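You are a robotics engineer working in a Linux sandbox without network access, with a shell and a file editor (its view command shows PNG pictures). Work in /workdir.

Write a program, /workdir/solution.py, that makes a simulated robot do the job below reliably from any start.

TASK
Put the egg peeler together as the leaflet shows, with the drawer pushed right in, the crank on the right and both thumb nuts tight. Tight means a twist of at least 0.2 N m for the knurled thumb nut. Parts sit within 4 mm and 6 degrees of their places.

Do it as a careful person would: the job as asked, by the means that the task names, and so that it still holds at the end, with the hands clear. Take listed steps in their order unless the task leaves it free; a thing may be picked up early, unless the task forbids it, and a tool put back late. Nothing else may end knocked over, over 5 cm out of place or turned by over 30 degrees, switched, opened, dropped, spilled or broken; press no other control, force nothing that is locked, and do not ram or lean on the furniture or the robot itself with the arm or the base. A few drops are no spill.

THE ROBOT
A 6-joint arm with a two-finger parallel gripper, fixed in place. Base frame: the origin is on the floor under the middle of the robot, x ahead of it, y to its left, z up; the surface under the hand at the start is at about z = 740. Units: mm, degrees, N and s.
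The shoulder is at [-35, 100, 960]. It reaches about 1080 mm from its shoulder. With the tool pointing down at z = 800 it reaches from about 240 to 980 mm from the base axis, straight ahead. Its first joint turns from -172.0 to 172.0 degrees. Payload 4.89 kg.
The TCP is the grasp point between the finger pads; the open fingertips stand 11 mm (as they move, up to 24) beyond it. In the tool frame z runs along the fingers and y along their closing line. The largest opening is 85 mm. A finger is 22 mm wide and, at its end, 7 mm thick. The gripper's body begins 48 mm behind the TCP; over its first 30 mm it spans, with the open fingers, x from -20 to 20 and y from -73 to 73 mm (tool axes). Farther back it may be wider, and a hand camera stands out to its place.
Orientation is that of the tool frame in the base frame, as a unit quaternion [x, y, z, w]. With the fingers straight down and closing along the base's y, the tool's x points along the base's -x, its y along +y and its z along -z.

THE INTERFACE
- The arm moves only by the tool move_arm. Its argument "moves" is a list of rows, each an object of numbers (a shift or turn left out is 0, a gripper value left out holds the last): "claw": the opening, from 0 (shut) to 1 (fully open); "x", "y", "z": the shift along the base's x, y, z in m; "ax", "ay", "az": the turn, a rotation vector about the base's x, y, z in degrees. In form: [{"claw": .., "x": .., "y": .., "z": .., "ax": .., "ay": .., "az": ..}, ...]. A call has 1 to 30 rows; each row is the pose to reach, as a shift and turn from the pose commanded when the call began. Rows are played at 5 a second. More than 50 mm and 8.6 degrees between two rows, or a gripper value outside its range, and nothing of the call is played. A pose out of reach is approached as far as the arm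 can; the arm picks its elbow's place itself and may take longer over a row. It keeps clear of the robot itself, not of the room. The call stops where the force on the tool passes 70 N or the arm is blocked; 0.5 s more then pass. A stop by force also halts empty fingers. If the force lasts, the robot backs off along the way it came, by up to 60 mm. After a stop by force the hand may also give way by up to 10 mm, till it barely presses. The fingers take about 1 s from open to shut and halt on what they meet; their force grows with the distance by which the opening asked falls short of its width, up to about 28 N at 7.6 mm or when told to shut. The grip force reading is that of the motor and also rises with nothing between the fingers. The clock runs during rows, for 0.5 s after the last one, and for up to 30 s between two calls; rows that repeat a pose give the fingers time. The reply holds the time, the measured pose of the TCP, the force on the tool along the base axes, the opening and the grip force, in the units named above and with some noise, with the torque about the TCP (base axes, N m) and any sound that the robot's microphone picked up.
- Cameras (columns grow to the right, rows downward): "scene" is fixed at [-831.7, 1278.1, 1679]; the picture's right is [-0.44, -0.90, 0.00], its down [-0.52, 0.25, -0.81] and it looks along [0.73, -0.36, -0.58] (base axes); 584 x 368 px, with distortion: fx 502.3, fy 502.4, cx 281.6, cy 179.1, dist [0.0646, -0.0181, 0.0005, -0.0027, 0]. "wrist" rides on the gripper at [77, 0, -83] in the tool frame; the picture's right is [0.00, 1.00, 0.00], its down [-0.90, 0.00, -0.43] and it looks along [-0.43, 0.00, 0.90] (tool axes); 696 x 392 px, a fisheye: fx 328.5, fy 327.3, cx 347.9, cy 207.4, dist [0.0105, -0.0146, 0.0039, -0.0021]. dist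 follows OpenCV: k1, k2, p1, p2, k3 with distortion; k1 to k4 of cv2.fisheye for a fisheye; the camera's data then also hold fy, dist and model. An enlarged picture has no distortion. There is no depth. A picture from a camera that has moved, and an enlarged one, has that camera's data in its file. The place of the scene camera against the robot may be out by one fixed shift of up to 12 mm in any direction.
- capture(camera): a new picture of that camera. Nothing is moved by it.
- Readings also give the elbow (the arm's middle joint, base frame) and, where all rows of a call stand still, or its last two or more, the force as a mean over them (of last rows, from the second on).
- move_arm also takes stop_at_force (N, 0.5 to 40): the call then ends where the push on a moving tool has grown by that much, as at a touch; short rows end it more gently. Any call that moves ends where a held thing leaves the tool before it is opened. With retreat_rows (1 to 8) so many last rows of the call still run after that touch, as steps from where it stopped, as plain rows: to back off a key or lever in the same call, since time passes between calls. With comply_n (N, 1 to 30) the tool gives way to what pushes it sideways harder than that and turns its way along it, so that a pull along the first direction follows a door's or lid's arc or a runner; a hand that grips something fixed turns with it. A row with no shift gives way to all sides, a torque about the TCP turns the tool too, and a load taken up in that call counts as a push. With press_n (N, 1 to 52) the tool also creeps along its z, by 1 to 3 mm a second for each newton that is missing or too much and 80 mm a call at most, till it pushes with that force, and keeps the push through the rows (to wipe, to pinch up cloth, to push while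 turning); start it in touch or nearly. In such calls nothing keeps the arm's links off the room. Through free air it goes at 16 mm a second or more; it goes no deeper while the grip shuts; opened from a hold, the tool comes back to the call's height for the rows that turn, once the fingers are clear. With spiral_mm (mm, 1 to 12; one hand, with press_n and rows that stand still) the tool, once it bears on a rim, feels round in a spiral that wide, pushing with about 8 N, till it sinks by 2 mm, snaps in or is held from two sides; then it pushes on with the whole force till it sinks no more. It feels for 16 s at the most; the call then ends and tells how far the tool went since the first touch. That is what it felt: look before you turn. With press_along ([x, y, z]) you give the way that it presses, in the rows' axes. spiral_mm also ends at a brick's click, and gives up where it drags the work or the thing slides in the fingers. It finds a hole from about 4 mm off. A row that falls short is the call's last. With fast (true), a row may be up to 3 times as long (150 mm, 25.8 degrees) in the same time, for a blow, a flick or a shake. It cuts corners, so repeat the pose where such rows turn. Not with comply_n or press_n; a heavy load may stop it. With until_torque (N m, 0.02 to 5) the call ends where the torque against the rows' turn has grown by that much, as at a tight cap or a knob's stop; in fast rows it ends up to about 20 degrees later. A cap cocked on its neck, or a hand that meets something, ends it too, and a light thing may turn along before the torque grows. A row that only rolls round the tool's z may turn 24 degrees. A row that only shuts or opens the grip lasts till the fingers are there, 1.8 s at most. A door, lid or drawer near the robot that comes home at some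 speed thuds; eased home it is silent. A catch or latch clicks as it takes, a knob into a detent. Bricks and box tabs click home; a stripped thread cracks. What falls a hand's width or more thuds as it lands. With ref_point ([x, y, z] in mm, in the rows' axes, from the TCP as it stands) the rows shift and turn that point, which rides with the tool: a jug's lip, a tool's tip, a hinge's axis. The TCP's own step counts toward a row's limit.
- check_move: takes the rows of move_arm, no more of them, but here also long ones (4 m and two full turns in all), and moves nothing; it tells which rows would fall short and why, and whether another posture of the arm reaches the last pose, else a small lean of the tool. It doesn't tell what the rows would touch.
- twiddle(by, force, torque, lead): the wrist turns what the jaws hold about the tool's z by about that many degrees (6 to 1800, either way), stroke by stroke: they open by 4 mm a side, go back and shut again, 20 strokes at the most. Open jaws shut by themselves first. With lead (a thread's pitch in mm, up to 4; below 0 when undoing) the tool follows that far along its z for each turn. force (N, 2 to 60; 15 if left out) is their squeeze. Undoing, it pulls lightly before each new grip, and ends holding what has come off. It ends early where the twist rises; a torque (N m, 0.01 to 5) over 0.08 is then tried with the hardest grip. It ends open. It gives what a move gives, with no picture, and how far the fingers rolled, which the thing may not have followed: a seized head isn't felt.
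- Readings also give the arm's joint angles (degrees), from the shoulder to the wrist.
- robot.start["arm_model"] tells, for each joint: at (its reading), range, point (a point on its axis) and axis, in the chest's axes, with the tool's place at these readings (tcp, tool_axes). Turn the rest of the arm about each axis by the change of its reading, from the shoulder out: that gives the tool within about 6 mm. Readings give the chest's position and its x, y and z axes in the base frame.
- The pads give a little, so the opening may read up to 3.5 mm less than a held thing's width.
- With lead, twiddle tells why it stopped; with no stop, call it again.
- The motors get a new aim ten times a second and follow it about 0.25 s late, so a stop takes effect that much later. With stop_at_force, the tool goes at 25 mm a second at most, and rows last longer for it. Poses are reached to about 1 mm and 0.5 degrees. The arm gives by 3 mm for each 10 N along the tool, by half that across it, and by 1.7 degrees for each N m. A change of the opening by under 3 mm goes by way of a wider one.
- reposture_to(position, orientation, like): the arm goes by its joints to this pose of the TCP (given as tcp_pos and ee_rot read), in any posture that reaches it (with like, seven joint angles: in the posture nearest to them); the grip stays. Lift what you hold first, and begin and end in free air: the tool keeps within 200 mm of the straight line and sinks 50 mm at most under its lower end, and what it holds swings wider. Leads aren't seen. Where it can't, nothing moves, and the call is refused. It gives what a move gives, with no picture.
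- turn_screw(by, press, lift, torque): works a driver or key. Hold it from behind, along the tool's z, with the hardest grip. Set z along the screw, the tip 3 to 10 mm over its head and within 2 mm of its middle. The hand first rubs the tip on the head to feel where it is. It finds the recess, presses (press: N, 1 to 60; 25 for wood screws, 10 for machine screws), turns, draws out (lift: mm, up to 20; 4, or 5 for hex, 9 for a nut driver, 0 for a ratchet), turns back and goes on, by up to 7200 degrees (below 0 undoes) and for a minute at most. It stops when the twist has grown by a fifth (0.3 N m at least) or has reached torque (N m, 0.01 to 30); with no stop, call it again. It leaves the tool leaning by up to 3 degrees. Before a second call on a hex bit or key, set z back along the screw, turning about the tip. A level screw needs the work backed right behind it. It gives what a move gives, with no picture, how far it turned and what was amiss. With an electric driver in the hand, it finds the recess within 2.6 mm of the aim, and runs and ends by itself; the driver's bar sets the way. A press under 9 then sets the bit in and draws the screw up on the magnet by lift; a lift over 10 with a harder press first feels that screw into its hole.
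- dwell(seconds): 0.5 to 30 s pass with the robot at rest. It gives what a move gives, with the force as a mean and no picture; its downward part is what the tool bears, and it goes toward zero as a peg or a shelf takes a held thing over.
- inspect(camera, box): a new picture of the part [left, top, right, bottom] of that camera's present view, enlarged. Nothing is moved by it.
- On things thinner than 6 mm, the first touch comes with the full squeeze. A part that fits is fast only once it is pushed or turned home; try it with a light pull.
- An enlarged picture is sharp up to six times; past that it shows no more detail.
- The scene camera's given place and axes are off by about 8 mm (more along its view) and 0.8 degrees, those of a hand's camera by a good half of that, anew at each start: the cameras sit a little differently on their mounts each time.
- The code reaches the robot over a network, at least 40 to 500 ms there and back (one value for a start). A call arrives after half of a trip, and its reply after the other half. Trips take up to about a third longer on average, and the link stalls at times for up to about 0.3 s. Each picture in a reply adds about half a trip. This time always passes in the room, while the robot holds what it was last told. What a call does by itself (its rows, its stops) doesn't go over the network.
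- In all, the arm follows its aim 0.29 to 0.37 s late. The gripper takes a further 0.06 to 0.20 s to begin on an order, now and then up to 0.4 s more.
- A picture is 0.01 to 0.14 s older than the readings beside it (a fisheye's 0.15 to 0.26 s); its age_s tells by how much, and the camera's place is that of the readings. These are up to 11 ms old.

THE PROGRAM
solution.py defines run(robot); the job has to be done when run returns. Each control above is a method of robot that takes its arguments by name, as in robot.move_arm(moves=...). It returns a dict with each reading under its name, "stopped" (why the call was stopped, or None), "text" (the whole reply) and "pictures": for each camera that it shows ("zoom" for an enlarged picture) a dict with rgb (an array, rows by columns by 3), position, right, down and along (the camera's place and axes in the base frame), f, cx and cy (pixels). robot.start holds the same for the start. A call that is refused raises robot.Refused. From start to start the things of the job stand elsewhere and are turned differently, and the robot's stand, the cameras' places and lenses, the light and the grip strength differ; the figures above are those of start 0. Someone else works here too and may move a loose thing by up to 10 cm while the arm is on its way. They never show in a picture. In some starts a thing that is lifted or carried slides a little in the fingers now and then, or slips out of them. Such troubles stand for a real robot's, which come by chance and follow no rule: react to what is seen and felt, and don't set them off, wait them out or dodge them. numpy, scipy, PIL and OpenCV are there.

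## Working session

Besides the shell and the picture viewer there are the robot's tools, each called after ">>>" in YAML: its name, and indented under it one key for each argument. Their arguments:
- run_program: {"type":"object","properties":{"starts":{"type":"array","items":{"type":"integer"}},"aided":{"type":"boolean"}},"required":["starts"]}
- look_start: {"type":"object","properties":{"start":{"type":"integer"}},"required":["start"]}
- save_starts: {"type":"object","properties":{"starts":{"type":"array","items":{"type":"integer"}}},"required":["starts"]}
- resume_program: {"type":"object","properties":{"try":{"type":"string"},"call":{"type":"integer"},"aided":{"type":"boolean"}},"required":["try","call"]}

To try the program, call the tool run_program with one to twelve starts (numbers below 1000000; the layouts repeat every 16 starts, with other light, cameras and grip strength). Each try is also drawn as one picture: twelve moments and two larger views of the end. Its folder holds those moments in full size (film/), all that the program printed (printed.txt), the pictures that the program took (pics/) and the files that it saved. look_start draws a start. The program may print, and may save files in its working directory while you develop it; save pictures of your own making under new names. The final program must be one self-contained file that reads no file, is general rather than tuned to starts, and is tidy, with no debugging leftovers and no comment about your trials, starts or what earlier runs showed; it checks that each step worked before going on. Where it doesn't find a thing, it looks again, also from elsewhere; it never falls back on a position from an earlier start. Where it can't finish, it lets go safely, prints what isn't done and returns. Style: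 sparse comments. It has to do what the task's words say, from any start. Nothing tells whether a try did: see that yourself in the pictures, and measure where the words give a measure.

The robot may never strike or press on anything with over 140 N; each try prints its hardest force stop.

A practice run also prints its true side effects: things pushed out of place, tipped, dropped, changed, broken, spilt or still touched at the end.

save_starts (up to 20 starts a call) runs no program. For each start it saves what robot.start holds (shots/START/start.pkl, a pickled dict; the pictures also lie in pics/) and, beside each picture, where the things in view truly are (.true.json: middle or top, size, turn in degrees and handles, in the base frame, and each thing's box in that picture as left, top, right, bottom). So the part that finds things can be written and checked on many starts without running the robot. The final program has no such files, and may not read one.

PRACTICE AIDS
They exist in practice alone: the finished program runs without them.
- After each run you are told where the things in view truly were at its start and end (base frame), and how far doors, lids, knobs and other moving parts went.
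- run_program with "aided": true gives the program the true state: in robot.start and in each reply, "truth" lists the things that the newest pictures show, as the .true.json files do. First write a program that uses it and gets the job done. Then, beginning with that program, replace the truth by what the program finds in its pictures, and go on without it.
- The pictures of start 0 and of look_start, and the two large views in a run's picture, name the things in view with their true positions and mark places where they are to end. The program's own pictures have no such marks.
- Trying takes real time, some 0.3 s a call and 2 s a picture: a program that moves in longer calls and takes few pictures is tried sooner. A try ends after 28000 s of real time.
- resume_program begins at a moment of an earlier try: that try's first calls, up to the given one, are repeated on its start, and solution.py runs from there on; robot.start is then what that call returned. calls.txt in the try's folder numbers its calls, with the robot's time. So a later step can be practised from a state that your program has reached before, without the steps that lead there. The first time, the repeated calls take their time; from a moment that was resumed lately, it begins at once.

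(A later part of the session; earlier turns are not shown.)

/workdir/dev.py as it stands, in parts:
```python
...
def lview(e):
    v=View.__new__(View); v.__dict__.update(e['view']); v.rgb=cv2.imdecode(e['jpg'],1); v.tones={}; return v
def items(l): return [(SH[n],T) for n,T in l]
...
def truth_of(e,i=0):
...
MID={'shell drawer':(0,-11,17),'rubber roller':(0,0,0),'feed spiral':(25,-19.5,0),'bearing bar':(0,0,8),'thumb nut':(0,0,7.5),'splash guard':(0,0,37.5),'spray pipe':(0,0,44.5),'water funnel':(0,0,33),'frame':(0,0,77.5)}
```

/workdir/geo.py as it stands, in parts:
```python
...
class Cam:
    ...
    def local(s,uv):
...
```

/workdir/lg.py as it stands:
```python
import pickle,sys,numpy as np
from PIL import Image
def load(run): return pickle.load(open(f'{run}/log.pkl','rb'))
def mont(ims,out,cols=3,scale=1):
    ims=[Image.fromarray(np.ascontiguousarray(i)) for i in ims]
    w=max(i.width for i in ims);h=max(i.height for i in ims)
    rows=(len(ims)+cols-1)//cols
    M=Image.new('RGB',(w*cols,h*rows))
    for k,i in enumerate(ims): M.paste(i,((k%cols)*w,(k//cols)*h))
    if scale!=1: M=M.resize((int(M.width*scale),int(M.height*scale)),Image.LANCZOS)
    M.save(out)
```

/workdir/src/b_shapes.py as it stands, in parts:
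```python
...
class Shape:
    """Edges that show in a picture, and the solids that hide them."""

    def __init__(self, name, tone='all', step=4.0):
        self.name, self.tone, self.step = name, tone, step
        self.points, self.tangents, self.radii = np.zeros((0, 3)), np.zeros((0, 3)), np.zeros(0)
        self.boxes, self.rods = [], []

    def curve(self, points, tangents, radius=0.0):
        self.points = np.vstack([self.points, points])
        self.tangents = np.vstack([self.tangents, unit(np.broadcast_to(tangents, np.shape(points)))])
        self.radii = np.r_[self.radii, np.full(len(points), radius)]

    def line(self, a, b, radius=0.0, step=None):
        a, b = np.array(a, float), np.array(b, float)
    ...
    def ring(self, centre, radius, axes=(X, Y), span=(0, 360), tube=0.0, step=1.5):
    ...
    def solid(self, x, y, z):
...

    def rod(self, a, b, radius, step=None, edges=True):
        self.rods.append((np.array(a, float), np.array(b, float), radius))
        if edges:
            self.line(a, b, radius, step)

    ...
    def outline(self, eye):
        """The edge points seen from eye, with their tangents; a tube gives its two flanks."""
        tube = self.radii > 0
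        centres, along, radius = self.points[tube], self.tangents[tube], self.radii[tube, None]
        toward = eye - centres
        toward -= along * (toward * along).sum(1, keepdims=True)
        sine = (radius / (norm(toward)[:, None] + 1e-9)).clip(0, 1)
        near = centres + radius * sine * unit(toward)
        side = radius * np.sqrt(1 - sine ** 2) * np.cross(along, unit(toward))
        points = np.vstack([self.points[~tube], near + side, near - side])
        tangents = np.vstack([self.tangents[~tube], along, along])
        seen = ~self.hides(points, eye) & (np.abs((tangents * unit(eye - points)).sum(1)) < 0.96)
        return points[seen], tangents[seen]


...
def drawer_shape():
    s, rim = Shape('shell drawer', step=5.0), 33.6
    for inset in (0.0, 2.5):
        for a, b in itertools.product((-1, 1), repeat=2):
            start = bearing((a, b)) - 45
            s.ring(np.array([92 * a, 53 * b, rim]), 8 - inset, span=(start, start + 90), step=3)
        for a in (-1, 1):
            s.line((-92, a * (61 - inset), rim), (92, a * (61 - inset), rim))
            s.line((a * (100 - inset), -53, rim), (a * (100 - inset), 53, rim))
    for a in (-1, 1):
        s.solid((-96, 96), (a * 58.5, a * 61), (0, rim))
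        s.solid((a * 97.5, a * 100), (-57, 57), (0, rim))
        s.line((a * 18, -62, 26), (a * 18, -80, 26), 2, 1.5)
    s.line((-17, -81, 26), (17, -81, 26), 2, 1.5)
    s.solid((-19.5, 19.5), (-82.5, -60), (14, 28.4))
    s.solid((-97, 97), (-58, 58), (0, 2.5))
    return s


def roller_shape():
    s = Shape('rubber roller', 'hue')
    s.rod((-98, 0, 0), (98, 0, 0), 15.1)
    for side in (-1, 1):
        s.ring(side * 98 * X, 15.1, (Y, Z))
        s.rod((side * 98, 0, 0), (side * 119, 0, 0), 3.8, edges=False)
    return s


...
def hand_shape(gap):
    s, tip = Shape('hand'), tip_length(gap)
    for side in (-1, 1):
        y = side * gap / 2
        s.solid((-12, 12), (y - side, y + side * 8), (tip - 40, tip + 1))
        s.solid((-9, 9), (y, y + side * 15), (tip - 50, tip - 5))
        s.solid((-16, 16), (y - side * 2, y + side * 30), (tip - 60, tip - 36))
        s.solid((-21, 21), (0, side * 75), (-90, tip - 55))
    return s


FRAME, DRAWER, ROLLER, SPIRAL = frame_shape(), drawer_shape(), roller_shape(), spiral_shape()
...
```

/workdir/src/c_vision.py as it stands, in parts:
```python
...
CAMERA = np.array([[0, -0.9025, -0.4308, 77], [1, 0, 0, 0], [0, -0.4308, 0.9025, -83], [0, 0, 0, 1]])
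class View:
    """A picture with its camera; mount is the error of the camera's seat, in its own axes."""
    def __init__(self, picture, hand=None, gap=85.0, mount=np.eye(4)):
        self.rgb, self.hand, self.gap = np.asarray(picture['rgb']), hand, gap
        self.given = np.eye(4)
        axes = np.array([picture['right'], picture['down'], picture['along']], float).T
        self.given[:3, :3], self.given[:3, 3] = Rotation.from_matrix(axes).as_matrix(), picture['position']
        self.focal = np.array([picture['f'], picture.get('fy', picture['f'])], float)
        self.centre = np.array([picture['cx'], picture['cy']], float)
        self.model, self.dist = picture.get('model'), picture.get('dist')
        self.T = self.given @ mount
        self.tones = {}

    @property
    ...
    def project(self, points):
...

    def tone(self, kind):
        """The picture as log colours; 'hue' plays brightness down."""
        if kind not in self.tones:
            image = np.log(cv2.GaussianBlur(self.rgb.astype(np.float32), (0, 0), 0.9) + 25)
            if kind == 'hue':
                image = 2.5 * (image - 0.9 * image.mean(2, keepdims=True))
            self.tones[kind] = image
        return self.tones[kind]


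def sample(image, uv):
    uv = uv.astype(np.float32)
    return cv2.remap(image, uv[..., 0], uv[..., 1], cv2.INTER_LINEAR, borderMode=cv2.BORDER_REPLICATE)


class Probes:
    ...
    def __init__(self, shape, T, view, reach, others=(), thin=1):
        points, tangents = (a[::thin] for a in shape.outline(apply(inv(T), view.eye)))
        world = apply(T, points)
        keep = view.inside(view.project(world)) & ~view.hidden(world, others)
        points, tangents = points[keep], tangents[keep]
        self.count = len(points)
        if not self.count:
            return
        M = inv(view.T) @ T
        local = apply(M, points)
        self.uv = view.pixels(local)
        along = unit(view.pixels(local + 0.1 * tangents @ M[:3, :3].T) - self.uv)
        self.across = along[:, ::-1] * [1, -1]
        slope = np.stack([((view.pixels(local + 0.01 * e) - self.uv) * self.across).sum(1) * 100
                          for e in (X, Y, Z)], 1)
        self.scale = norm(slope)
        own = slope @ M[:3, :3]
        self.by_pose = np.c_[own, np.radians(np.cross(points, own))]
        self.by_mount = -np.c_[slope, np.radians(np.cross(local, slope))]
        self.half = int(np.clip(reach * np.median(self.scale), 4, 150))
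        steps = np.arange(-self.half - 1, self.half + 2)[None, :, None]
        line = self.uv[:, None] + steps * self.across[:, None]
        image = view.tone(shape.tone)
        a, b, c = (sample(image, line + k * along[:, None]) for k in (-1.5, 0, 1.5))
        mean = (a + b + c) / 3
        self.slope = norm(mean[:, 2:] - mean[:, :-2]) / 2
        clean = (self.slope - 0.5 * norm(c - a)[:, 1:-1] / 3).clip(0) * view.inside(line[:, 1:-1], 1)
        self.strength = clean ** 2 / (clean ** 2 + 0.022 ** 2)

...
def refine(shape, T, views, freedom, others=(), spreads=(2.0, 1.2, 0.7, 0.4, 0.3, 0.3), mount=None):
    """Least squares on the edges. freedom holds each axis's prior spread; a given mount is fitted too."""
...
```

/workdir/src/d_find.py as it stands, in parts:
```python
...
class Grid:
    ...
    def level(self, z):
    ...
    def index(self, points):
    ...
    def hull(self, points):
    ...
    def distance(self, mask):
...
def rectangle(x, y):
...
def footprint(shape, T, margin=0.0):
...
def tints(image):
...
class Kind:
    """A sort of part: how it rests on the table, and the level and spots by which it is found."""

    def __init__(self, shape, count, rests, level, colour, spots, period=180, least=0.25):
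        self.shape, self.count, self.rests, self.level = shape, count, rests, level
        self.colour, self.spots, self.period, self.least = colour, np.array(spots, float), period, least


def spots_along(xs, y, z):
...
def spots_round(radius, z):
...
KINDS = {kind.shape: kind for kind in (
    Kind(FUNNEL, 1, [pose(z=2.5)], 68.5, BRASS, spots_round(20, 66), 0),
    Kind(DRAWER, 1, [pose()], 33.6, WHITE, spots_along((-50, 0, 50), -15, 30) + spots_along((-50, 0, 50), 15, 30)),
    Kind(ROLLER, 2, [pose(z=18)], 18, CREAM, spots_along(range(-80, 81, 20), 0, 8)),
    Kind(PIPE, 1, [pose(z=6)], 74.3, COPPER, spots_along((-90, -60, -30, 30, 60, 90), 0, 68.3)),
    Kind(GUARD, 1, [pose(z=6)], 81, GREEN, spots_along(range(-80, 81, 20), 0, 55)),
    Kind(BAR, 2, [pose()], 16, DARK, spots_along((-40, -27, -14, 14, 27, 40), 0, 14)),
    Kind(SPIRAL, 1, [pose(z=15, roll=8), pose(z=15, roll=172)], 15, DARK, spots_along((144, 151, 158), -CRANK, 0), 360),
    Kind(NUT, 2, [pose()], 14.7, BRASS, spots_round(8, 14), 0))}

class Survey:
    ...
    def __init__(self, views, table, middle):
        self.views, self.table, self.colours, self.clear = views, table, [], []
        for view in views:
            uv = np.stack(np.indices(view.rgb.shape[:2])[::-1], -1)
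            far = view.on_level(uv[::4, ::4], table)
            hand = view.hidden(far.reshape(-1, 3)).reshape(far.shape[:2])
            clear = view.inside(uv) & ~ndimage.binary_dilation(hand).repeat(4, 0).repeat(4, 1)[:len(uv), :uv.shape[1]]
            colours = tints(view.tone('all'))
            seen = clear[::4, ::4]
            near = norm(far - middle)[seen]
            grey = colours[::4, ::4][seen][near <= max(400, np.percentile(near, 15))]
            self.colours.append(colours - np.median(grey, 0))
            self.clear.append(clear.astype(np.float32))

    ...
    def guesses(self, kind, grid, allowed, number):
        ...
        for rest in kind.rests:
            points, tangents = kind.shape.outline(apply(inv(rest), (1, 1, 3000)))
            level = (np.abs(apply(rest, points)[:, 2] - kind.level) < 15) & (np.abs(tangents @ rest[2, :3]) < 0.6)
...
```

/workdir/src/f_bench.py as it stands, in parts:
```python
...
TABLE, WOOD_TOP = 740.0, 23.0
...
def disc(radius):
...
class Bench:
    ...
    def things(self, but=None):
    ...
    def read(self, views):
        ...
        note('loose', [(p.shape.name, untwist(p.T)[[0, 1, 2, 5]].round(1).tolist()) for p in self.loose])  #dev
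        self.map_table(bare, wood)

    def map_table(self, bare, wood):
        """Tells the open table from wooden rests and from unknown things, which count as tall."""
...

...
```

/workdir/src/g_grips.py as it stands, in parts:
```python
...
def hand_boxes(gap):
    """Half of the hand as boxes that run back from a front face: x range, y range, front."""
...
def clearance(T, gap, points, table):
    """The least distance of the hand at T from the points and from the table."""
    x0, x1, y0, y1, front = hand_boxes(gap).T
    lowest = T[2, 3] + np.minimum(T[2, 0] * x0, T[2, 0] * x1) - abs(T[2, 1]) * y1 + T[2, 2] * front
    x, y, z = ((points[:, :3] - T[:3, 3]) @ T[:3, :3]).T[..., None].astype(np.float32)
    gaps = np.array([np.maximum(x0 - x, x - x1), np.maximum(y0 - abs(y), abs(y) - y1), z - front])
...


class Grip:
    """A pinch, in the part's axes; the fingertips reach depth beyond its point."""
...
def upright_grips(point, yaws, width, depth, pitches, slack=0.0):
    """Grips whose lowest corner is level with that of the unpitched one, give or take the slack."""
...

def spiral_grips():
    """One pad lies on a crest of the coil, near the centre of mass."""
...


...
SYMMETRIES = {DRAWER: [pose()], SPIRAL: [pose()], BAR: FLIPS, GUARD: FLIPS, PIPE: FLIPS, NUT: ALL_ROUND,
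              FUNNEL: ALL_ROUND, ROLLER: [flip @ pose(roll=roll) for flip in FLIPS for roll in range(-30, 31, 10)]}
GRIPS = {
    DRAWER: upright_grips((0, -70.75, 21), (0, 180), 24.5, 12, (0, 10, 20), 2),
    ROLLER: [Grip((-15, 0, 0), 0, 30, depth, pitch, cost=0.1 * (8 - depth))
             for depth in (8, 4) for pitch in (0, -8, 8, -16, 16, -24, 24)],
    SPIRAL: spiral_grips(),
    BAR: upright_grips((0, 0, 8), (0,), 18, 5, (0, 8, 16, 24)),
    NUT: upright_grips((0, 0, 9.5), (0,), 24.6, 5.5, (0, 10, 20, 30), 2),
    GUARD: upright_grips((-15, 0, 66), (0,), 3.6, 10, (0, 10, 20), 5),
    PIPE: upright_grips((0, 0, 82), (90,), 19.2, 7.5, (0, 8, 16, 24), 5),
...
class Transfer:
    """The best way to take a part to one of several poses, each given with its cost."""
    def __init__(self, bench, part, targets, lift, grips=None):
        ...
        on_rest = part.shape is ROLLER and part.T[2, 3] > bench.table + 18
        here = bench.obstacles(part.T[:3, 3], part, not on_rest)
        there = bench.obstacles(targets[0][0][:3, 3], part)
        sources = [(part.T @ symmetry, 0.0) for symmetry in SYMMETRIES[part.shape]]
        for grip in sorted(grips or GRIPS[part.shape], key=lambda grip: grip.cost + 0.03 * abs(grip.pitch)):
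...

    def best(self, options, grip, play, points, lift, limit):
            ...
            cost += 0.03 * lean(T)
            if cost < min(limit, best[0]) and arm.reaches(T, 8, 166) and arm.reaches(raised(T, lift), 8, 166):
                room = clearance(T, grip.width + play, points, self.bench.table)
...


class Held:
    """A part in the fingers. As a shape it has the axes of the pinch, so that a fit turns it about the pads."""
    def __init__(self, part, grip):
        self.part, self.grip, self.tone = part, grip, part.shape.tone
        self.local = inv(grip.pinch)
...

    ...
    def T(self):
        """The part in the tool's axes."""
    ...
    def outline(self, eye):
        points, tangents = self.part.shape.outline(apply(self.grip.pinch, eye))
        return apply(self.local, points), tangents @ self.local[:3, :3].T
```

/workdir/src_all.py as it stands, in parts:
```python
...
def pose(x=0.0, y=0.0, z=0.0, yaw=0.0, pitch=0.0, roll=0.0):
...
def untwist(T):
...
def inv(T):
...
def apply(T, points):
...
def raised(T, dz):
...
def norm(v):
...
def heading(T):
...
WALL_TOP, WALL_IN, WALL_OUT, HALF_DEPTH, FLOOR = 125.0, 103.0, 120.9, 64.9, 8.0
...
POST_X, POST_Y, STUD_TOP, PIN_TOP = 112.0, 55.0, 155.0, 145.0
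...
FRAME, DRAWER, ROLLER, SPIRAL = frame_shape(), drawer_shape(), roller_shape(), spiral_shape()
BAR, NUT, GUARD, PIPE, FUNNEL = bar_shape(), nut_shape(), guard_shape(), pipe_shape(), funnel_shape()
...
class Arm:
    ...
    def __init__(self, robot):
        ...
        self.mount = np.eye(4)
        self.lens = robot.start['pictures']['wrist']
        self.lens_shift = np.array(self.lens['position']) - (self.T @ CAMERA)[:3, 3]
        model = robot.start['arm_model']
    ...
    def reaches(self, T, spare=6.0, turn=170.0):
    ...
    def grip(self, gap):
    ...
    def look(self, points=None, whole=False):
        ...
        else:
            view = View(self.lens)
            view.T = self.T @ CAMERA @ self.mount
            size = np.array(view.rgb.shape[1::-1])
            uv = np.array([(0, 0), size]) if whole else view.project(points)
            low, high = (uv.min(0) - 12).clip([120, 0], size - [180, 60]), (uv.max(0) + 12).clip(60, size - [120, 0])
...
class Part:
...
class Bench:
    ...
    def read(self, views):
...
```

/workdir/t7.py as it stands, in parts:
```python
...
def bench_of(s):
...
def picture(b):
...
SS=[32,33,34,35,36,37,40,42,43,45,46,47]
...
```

```bash
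cd /workdir; python - <<'E'
def sub(f,*pairs):
    s=open(f).read()
    for a,b in zip(pairs[::2],pairs[1::2]):
        assert s.count(a)==1,(f,a,s.count(a))
        s=s.replace(a,b)
    open(f,'w').write(s)
import inspect
open('ed.py','w').write('''def sub(f,*pairs):
    f='/workdir/src/'+f
    s=open(f).read()
    for a,b in zip(pairs[::2],pairs[1::2]):
        assert s.count(a)==1,(f,a,s.count(a))
        s=s.replace(a,b)
    open(f,'w').write(s)
def between(f,a,b,new):
    f='/workdir/src/'+f
    s=open(f).read()
    assert s.count(a)==1,(f,a,s.count(a))
    i=s.index(a); j=len(s) if b is None else s.index(b,i+1)
    open(f,'w').write(s[:i]+new+s[j:])
''')
from ed import *
sub('b_shapes.py',
'''    """Edges that show in a picture, and the solids that hide them."""

    def __init__(self, name, tone='all', step=4.0):
        self.name, self.tone, self.step = name, tone, step
''','''    """Edges that show in a picture, and the solids that hide them. Edges added while by_hue is set ignore shading."""

    def __init__(self, name, step=4.0):
        self.name, self.step, self.by_hue, self.hues = name, step, False, np.zeros(0, bool)
''',
'''        self.radii = np.r_[self.radii, np.full(len(points), radius)]
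''','''        self.radii = np.r_[self.radii, np.full(len(points), radius)]
        self.hues = np.r_[self.hues, np.full(len(points), self.by_hue)]
''',
"        return points[seen], tangents[seen]","        return points[seen], tangents[seen], np.r_[self.hues[~tube], self.hues[tube], self.hues[tube]][seen]",
'''    s = Shape('rubber roller', 'hue')
    s.rod((-98, 0, 0), (98, 0, 0), 15.1)
    for side in (-1, 1):
        s.ring(side * 98 * X, 15.1, (Y, Z))
        s.rod((side * 98, 0, 0), (side * 119, 0, 0), 3.8, edges=False)
''','''    s = Shape('rubber roller')
    for side in (-1, 1):
        s.rod((side * 98, 0, 0), (side * 118, 0, 0), 4.0, 2.5)
    s.by_hue = True
    s.rod((-98, 0, 0), (98, 0, 0), 15.0, 3)
    for side in (-1, 1):
        s.ring(side * 98 * X, 15.0, (Y, Z))
''',
'''    def rod(self, a, b, radius, step=None, edges=True):
        self.rods.append((np.array(a, float), np.array(b, float), radius))
        if edges:
            self.line(a, b, radius, step)''','''    def rod(self, a, b, radius, step=None):
        self.rods.append((np.array(a, float), np.array(b, float), radius))
        self.line(a, b, radius, step)''',
'''        s.line((a * 18, -62, 26), (a * 18, -80, 26), 2, 1.5)
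    s.line((-17, -81, 26), (17, -81, 26), 2, 1.5)
    s.solid((-19.5, 19.5), (-82.5, -60), (14, 28.4))
''','''    for z in (16, 26):
        for a, b in (((-18, -62), (-18, -80)), ((18, -62), (18, -80)), ((-17, -81), (17, -81))):
            s.line((*a, z), (*b, z), 2, 1.5)
    s.solid((-19.6, 19.6), (-82.6, -60), (14.4, 27.6))
''',
"        s.solid((-21, 21), (0, side * 75), (-90, tip - 55))","        s.solid((-21, 21), (side * min(gap / 2, 14), side * 75), (-90, tip - 55))\n        s.solid((-21, 21), (0, side * 75), (-90, -46))")
sub('c_vision.py',
"        self.tones = {}\n","        self.tones = np.log(cv2.GaussianBlur(self.rgb.astype(np.float32), (0, 0), 0.9) + 25)\n",
"        points, tangents = (a[::thin] for","        points, tangents, hues = (a[::thin] for",
"points, tangents = points[keep], tangents[keep]","points, tangents, hues = points[keep], tangents[keep], hues[keep]",
'''        image = view.tone(shape.tone)
        a, b, c = (sample(image, line + k * along[:, None]) for k in (-1.5, 0, 1.5))
''','''        strips = np.array([sample(view.tones, line + k * along[:, None]) for k in (-1.5, 0, 1.5)])
        strips[:, hues] = 2.5 * (strips[:, hues] - 0.9 * strips[:, hues].mean(-1, keepdims=True))
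        a, b, c = strips
''')
between('c_vision.py','\n    def tone(self','\n\ndef sample','')
sub('d_find.py',"tints(view.tone('all'))","tints(view.tones)","points, tangents = kind.shape.outline","points, tangents, _ = kind.shape.outline")
sub('e_arm.py',"""        self.lens = robot.start['pictures']['wrist']
        self.lens_shift = np.array(self.lens['position']) - (self.T @ CAMERA)[:3, 3]""","""        self.lens = View(robot.start['pictures']['wrist'])
        self.lens_shift = self.lens.eye - (self.T @ CAMERA)[:3, 3]""",
"""            view = View(self.lens)
            view.T = self.T @ CAMERA @ self.mount
            size = np.array(view.rgb.shape[1::-1])
            uv = np.array([(0, 0), size]) if whole else view.project(points)""","""            self.lens.T = self.T @ CAMERA @ self.mount
            size = np.array(self.lens.rgb.shape[1::-1])
            uv = np.array([(0, 0), size]) if whole else self.lens.project(points)""")
sub('g_grips.py',"self.part, self.grip, self.tone = part, grip, part.shape.tone","self.part, self.grip = part, grip",
"points, tangents = self.part","points, tangents, hues = self.part","tangents @ self.local[:3, :3].T","tangents @ self.local[:3, :3].T, hues")
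s=open('dev.py').read().replace("v.tones={};","v.tones=np.log(cv2.GaussianBlur(v.rgb.astype(np.float32),(0,0),0.9)+25);"); open('dev.py','w').write(s)
E
python - <<'E'
from dev import *
for s in (21,25,28,29,30):
    for k,e in enumerate(load(f'runs/013_start{s}')):
        if e['name']=='held':
            t=truth_of(e); n,T=e['draw'][0]; H=e['view']['hand']; v=lview(e)
            if 'roller' in n:
                h=Held(Part(ROLLER,None),Grip((-15,0,0),0,30,8)); fr=(2,.1,3,0,3,.1)
            else:
                c=(inv(H)@T)[0,0]
                h=Held(Part(DRAWER,None),Grip((0,-70.75,21),0 if c<0 else 180,24.5,12)); fr=(3,.3,2,1,2,.3)
            st=H@h.pinch
            f=refine(h,st,[v],fr); T=f.T@h.local
            print(s,k,n,'%.2f'%f.support,f.count,untwist(inv(st)@f.T),(H[:3,:3].T@(t['centre']-apply(T,MID[n]))).round(1),t['tilt'],round(np.degrees(T[2,0]),1),np.diff(t['foot_top_z']),f.sigma)
E
```

```text
21 1 shell drawer 0.53 104 [ 0.1  -0.14  0.34 -0.11  0.43 -0.11] [0.7 0.5 0.1] 0 0.2 [34.] [0.54 0.19 0.83 0.37 1.12 0.21]
21 5 rubber roller 0.96 139 [-0.6   0.04 -1.32  0.    0.91 -0.07] [ 0.9 -0.6  1.5] 0 -1.4 [31.] [0.16 0.06 0.47 0.   0.45 0.06]
25 1 shell drawer 0.69 170 [ 0.17 -0.07  0.55  0.25  0.15 -0.11] [-0.2  0.5  0.2] 0 0.1 [35.] [0.14 0.14 0.35 0.16 0.46 0.13]
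25 5 rubber roller 0.81 144 [ 0.36 -0.06 -1.21 -0.   -0.36 -0.09] [-0.2 -0.4  1.6] 0 0.8 [29.] [0.09 0.08 0.77 0.   0.43 0.08]
25 9 rubber roller 0.83 150 [ 1.49  0.04  3.37 -0.   -0.    0.02] [-0.7 -0.2  2.8] 1 1.3 [33.] [0.1  0.07 0.83 0.   0.43 0.07]
28 1 shell drawer 0.64 126 [ 0.31  0.06 -0.26 -0.17 -0.35 -0.02] [0.1 0.2 0.1] 0 -0.5 [34.] [0.24 0.15 0.43 0.19 0.5  0.14]
28 5 rubber roller 0.81 130 [-0.36 -0.02 -0.45 -0.    2.07 -0.01] [0.9 0.  2.5] 2 -1.6 [39.] [0.18 0.08 0.72 0.   0.75 0.08]
29 1 shell drawer 0.65 118 [ 0.41  0.01 -1.36 -0.54  0.86  0.1 ] [ 0.5  0.1 -1.3] 0 0.6 [34.] [0.36 0.18 0.5  0.26 0.6  0.17]
29 5 rubber roller 0.88 130 [ 0.5   0.    0.52  0.    0.09 -0.01] [-0.4  0.1  0.8] 0 0.1 [30.] [0.15 0.06 0.5  0.   0.52 0.06]
29 9 rubber roller 0.89 136 [ 0.31  0.03  5.41  0.   -0.05 -0.01] [-0.   0.4  1.4] 0 1.0 [31.] [0.15 0.06 0.51 0.   0.55 0.06]
30 1 shell drawer 0.59 125 [ 0.1  -0.11  0.59 -0.   -0.26 -0.04] [ 0.4  0.3 -0.3] 0 0.1 [36.] [0.26 0.15 0.49 0.22 0.61 0.15]
30 5 rubber roller 0.86 128 [-0.52  0.    1.22  0.    0.13 -0.13] [ 0.1 -0.3 -1.4] 0 -0.0 [29.] [0.15 0.07 0.54 0.   0.54 0.07]
30 9 rubber roller 0.87 134 [ 0.12  0.02  4.52 -0.    0.11 -0.04] [-0.4 -0.   1. ] 0 0.6 [31.] [0.14 0.06 0.5  0.   0.37 0.06]
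```

```bash
cd /workdir; python - <<'E'
from ed import *
between('f_bench.py','    def map_table(self',None,'''    def map_table(self, bare, wood, eyes):
        """Tells the open table from wooden rests and from unknown things, which count as tall."""
        grid, base = self.grid, self.arm.shoulder * [1, 1, 0]
        corners = [footprint(*thing) for thing in self.things()]
        wood = ndimage.binary_opening(wood, disc(1))
        labels, _ = ndimage.label(wood)
        near = labels[grid.distance(grid.hull(np.vstack(corners))) < 60]
        self.wood = ndimage.binary_fill_holes(wood & np.isin(labels, near))
        known = self.wood.copy()
        for points in corners:
            eye = eyes[norm(eyes - points.mean(0)).argmin()]
            shadow = eye + (points - eye) * (eye[2] - self.table) / (eye[2] - points[:, 2:])
            known |= grid.hull(np.vstack([points, shadow]))
        labels, _ = ndimage.label(ndimage.binary_opening(bare | (grid.distance(known) < 18), disc(4)))
        labels, _ = ndimage.label(labels != labels[grid.index(self.F[:3, 3])])
        centres = np.array([T[:3, 3] for _, T in self.things()])
        beyond = grid.hull(np.vstack([*corners, base + 1.8 * (centres - base)]))
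        unknown = (labels > 0) & (np.bincount(labels.ravel())[labels] * grid.cell ** 2 > 4000) & beyond
        self.unknown = (grid.distance(grid.distance(unknown) > 150) > 150) & beyond & ~known
        self.open = beyond & ~self.unknown & ~self.wood
        heights = np.minimum(60 + 2.0 * grid.distance(~self.unknown), 270)
        self.tall = np.dstack([grid.xy, self.table + heights, 0 * heights])[::3, ::3][self.unknown[::3, ::3]]

    def obstacles(self, but=None, wood=True):
        """Points with radii that outline all things."""
        points = [np.c_[apply(T, shape.points), shape.radii] for shape, T in self.things(but)]
        if wood:
            points.append(np.insert(self.grid.level(self.table + WOOD_TOP)[self.wood][::3], 3, 0, axis=1))
        return np.vstack([*points, self.tall])

    def free_places(self, part, frames):
        """Poses on the open table for the part, with costs, away from the frame at any of these poses."""
        grid, rest = self.grid, KINDS[part.shape].on_table
        swept = np.any([grid.hull(footprint(FRAME, F)) for F in frames], 0)
        taken = swept | ~self.open | grid.hull(apply(frames[-1], rectangle((-170, 170), (-250, 65))))
        room = grid.distance(np.any([taken, *(grid.hull(footprint(*thing)) for thing in self.things(part))], 0))
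        elbow = grid.distance(grid.hull(footprint(FRAME, frames[-1])) | grid.hull(footprint(FRAME, self.F)) | self.unknown)
        cells = grid.level(self.table)[::4, ::4].reshape(-1, 3)
        radius = norm(cells[:, :2] - self.arm.shoulder[:2])
        cells = cells[(radius > 400) & (radius < 890)]
        low, high = np.sort(footprint(part.shape, rest), axis=0)[[0, -1]]
        patch = rectangle(*(np.linspace(a, b, 2 + int((b - a) / 15)) for a, b in zip(low[:2], high[:2])))
        places = []
        for yaw in range(0, KINDS[part.shape].period or 1, 15):
            for turn in {0, 180 * (part.shape is DRAWER)}:
                T = pose(yaw=yaw + turn)
                margin = room[grid.index(cells[:, None] + apply(T, patch))].min(1)
                pinch = cells + apply(T, (0, -70 * (part.shape is DRAWER), 0))
                cost = (0.04 * (35 - margin).clip(0) + 0.03 * (100 - elbow[grid.index(pinch)]).clip(0)
                        + norm(cells - part.T[:3, 3]) / 600 + 0.01 * (norm(pinch[:, :2] - self.arm.shoulder[:2]) - 840).clip(0))
                places += [(pose(*cells[i]) @ T @ rest, cost[i]) for i in np.argsort(cost)[:4] if margin[i] > 10]
        return sorted(places, key=lambda place: place[1])[:20]
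''')
sub('f_bench.py',"self.map_table(bare, wood)","self.map_table(bare, wood, np.array([view.eye for view in views]))")
sub('d_find.py',"period=180, least=0.25):","period=180, least=0.25, on_table=None):",
"np.array(spots, float), period, least\n","np.array(spots, float), period, least\n        self.on_table = rests[0] if on_table is None else on_table\n",
"spots_round(20, 66), 0),","spots_round(20, 66), 0, on_table=pose()),",
"spots_along(range(-80, 81, 20), 0, 8)),","spots_along(range(-80, 81, 20), 0, 8), on_table=pose(z=15)),",
"0, 14)),\n    Kind(SPIRAL","0, 14), least=0.4),\n    Kind(SPIRAL",
"spots_round(8, 14), 0))}","spots_round(8, 14), 0, 0.45))}")
between('g_grips.py','def spiral_grips','FLIPS =','''def round_grips(xs, yaws):
    return [Grip((x, 0, 0), yaw, 29.6, depth, pitch, cost=0.1 * (8 - depth) + 0.02 * abs(x - xs[0]))
            for x in xs for yaw in yaws for depth in (8, 4) for pitch in range(-24, 25, 8)]


def rolled(grip, roll):
    grip.pinch, grip.T = pose(roll=roll) @ grip.pinch, pose(roll=roll) @ grip.T
    return grip


''')
sub('g_grips.py',"""    ROLLER: [Grip((-15, 0, 0), 0, 30, depth, pitch, cost=0.1 * (8 - depth))
             for depth in (8, 4) for pitch in (0, -8, 8, -16, 16, -24, 24)],
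    SPIRAL: spiral_grips(),""","""    ROLLER: round_grips((0,), (0,)),
    SPIRAL: [rolled(grip, roll) for roll in range(-35, 36, 7) for grip in round_grips((25,), (0, 180))],""",
"range(-30, 31, 10)]}","range(-36, 37, 6)]}",
"upright_grips((-15, 0, 66)","upright_grips((0, 0, 66)",
"    x0, x1, y0, y1, front = hand_boxes(gap).T\n","    x0, x1, y0, y1, front = hand_boxes(gap).T\n    points = points[norm(points[:, :2] - T[:2, 3] + 80 * T[:2, 2]) < 170]\n",
"""        here = bench.obstacles(part.T[:3, 3], part, not on_rest)
        there = bench.obstacles(targets[0][0][:3, 3], part)
""","""        here, there = bench.obstacles(part, not on_rest), bench.obstacles(part)
""",
"and arm.reaches(T, 8, 166) and arm.reaches(raised(T, lift), 8, 166):","and all(arm.reaches(t, 8, 166) for t in (T, raised(T, lift), T @ pose(z=-65))):")
E
cat > src/h_plan.py <<'E'


# ---------------------------------------------------------------- planning room for the drawer

MOVING_COST = {DRAWER: 2.0, NUT: 1.5, BAR: 1.3, ROLLER: 2.0, SPIRAL: 3.0, FUNNEL: 6.0}


class FramePlan:
    """Where to walk the frame to, so that its front is free and within reach, and which parts to put aside for it.

    The frame is too heavy to lift. It turns in steps about pivots near its middle, so each step may also shift it.
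    """
    CELL, HALF, TURN, TURNS = 5.0, 36, 7.5, 48

    def __init__(self, bench):
        self.bench, self.parts = bench, [part for part in bench.loose if part.shape in MOVING_COST]
        self.grid = grid = Grid([bench.F[:3, 3]], self.CELL * (self.HALF + 64), self.CELL)
        at = bench.grid.index(grid.xy)
        standing = [footprint(*part) for part in bench.loose if part.shape not in MOVING_COST]
        tall = np.any([bench.unknown[at], *map(grid.hull, standing)], 0)
        masks = [tall | ~bench.open[at], tall, *(grid.hull(footprint(*part)) for part in self.parts)]
        self.spectra = fft.rfft2(np.array(masks, np.float32))
        self.inner = slice(64, 64 + 2 * self.HALF + 1)
        self.centres = grid.xy[self.inner, self.inner]
        self.bits = 1 << np.arange(len(self.parts))
        self.weights = ((np.arange(1 << len(self.parts))[:, None] & self.bits) > 0) @ [MOVING_COST[p.shape] for p in self.parts]
        _, _, cost, mask = (a[self.HALF, self.HALF] for a in self.layer(0, 3))
        self.cost, self.path = cost + self.weights[mask], []
        if self.cost > 1:
            mask = self.search(mask)
        self.aside = [part for part, bit in zip(self.parts, self.bits) if mask & bit]

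    def overlap(self, yaw, *rectangles):
        """For each place of the frame, the area that each mask has within these rectangles of the frame's."""
        middle = pose(*self.centres[self.HALF, self.HALF], 0, yaw)
        stamp = np.any([self.grid.hull(apply(middle, rectangle(*r))) for r in rectangles], 0).astype(np.float32)
        areas = fft.irfft2(self.spectra * fft.rfft2(fft.ifftshift(stamp)).conj())
        return np.rint(areas[:, self.inner, self.inner]) * self.CELL ** 2

    def layer(self, turn, margin):
        """For one heading: the cost of passing and the parts in the way, and the same for staying there."""
        yaw = heading(self.bench.F) + turn * self.TURN
        x, y = WALL_OUT + margin, HALF_DEPTH + margin
        body = self.overlap(yaw, ((-x, x), (-y, y)))
        about = self.overlap(yaw, ((-x - 35, x + 35), (-y - 35, y + 35)))
        way = self.overlap(yaw, ((-100 - margin, 100 + margin), (-196 - margin, 0)), ((-22 - margin, 22 + margin), (-232 - margin, 0)))
        air = self.overlap(yaw, ((-105, 105), (-270, 0)), ((0, 170 + margin), (-15, 95)))

        def radius(x, y):
            return norm(self.centres + apply(pose(yaw=yaw), (x, y, 0))[:2] - self.bench.arm.shoulder[:2])
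        passing = body[0] / 100 + about[0] / 1e5 + 0.05 * (radius(0, 0) - 880).clip(0)
        beyond = np.max([radius(0, 0) - 850, radius(0, -215) - 910, radius(-POST_X, -POST_Y) - 890,
                         radius(POST_X, -POST_Y) - 890, 420 - radius(0, -270)], 0) + margin
        staying = way[0] / 10 + (air[1] + about[1]) / 1000 + 2 * beyond.clip(0) + 0.01 * (beyond + 40).clip(0)
        blocking = way[2:] > 0
        for i, part in enumerate(self.parts):
            blocking[i] = blocking[i] & (part.shape is not DRAWER) | (air[2 + i] > 0) & (part.shape is FUNNEL)
            pinch = apply(part.T, (0, -70 * (part.shape is DRAWER), 0))[:2]
            local = (pinch - self.centres) @ pose(yaw=yaw)[:2, :2]
            room = norm((np.abs(local) - [WALL_OUT, HALF_DEPTH]).clip(0))
            staying += ~blocking[i] * (0.008 * (80 - room).clip(0))
            blocking[i] |= room < 36 + margin
        return passing, np.tensordot(self.bits, body[2:] > 0, 1), staying, np.tensordot(self.bits, blocking, 1)

    def shifts(self, turn):
        """The cells by which a step may shift the frame: more across its panels than along them."""
        cells = np.array(list(itertools.product(range(-2, 3), repeat=2)))
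        local = cells * self.CELL @ pose(yaw=heading(self.bench.F) + turn * self.TURN)[:2, :2]
        return cells[norm(local / [5.5, 12.0]) <= 1]

    def search(self, best_mask):
        """Sweeps through the headings once for each grip, carrying along which parts each way disturbs."""
        passing, touched, staying, blocking = map(np.array, zip(*(self.layer(turn, 9) for turn in range(self.TURNS))))
        cost, mask = np.full(passing.shape, np.inf), np.zeros(passing.shape, int)
        cost[0, self.HALF, self.HALF] = 0
        sweeps = []
        for _ in range(4):
            results = [self.sweep(cost + 1, mask.copy(), sense, passing, touched) for sense in (1, -1)]
            totals = [c + self.weights[m] for c, m, _ in results]
            which = (totals[1] < totals[0]).astype(int)
            cost, mask = (np.choose(which, [result[k] for result in results]) for k in (0, 1))
            sweeps.append((which, [result[2] for result in results]))
            total = cost + staying + self.weights[mask | blocking]
            end = np.unravel_index(total.argmin(), total.shape)
            if total[end] < self.cost:
                self.cost, self.path = total[end], self.trace(end, sweeps)
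                best_mask = mask[end] | blocking[end]
        return best_mask

    def sweep(self, cost, mask, sense, passing, touched):
        came = np.full(cost.shape + (2,), 99, np.int8)
        for k in range(self.TURNS + self.TURNS // 2):
            a, b = k * sense % self.TURNS, (k + 1) * sense % self.TURNS
            padded, marks = np.pad(cost[a], 2, constant_values=np.inf), np.pad(mask[a], 2)
            for shift in self.shifts((k + 0.5) * sense):
                window = tuple(slice(2 - d, 2 - d + len(cost[a])) for d in shift)
                c, m = padded[window] + passing[b] + 0.03 + 0.004 * shift @ shift, marks[window] | touched[b]
                better = c + self.weights[m] < cost[b] + self.weights[mask[b]]
                cost[b][better], mask[b][better], came[b][better] = c[better], m[better], shift
        return cost, mask, came

    def trace(self, state, sweeps):
        """The way to a state, as (sense, pose) after each step."""
        path = []
        for which, came in sweeps[::-1]:
            sense, came = 1 - 2 * which[state], came[which[state]]
            while came[state][0] != 99:
                turn, *cell = state
                path.append((sense, pose(*self.centres[tuple(cell)], self.bench.table, heading(self.bench.F) + turn * self.TURN)))
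                state = ((turn - sense) % self.TURNS, *(cell - came[state]))
        return path[::-1]
E
sed -i 's/b.map_table(d\[.bare.\],d\[.wood.\]>.5)/log,_=load(f"runs\/010_start{s}"); b.map_table(d["bare"],d["wood"]>.5,np.array([l[1]["position"] for l in log if l[0]=="survey"]))/' t7.py
cat > t8.py <<'E'
from t7 import *
import multiprocessing as mp
def one(s):
    b=bench_of(s); t0=time.time(); p=FramePlan(b); im=picture(b)
    segs=[(k,len(list(g))) for k,g in itertools.groupby(s for s,_ in p.path)]
    for _,F in p.path: cv2.polylines(im,[b.P(footprint(FRAME,F))],True,(60,60,200))
    frames=[b.F]+[F for _,F in p.path]; F=frames[-1]
    cv2.polylines(im,[b.P(footprint(FRAME,F))],True,(255,255,255),2); cv2.polylines(im,[b.P(apply(F,rectangle((-100,100),(-196,-65))))],True,(255,255,0))
    o=f'{s} {s%16} cost {p.cost:.1f} {segs} {time.time()-t0:.1f}s'
    for part in p.aside:
        cv2.polylines(im,[b.P(footprint(*part))],True,(255,0,0),2)
        pl=b.free_places(part,frames)
        t=Transfer(b,part,pl,40) if pl else None
        o+=f' | {part.shape.name} {len(pl)} {t and round(t.cost,1)}'
        if t and t.cost<1e9: part.T=t.target; cv2.polylines(im,[b.P(footprint(*part))],True,(255,0,255),2)
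    return o,im[::-1,::-1]
if __name__=='__main__':
    with mp.Pool(2) as P: r=P.map(one,SS)
    for o,_ in r: print(o)
    mont([i for _,i in r],'v/a.png',4)
E
python t8.py
```

```text
32 0 cost 1.7 [(np.int64(1), 16)] 2.0s
33 1 cost 1.5 [(np.int64(-1), 15)] 1.9s
34 2 cost 1.3 [(np.int64(1), 6)] 2.0s
35 3 cost 4.1 [(np.int64(1), 48)] 2.0s | shell drawer 0 None | rubber roller 20 1.4
36 4 cost 1.4 [(np.int64(-1), 13)] 2.2s
37 5 cost 2.0 [(np.int64(1), 3)] 2.2s
40 8 cost 1.6 [(np.int64(-1), 12)] 2.0s
42 10 cost 5.7 [(np.int64(-1), 2), (np.int64(1), 19)] 1.9s | shell drawer 0 None
43 11 cost 1.7 [(np.int64(-1), 8)] 2.0s
45 13 cost 0.1 [] 0.0s
46 14 cost 0.3 [] 0.0s
47 15 cost 1.3 [(np.int64(-1), 9)] 2.0s
```

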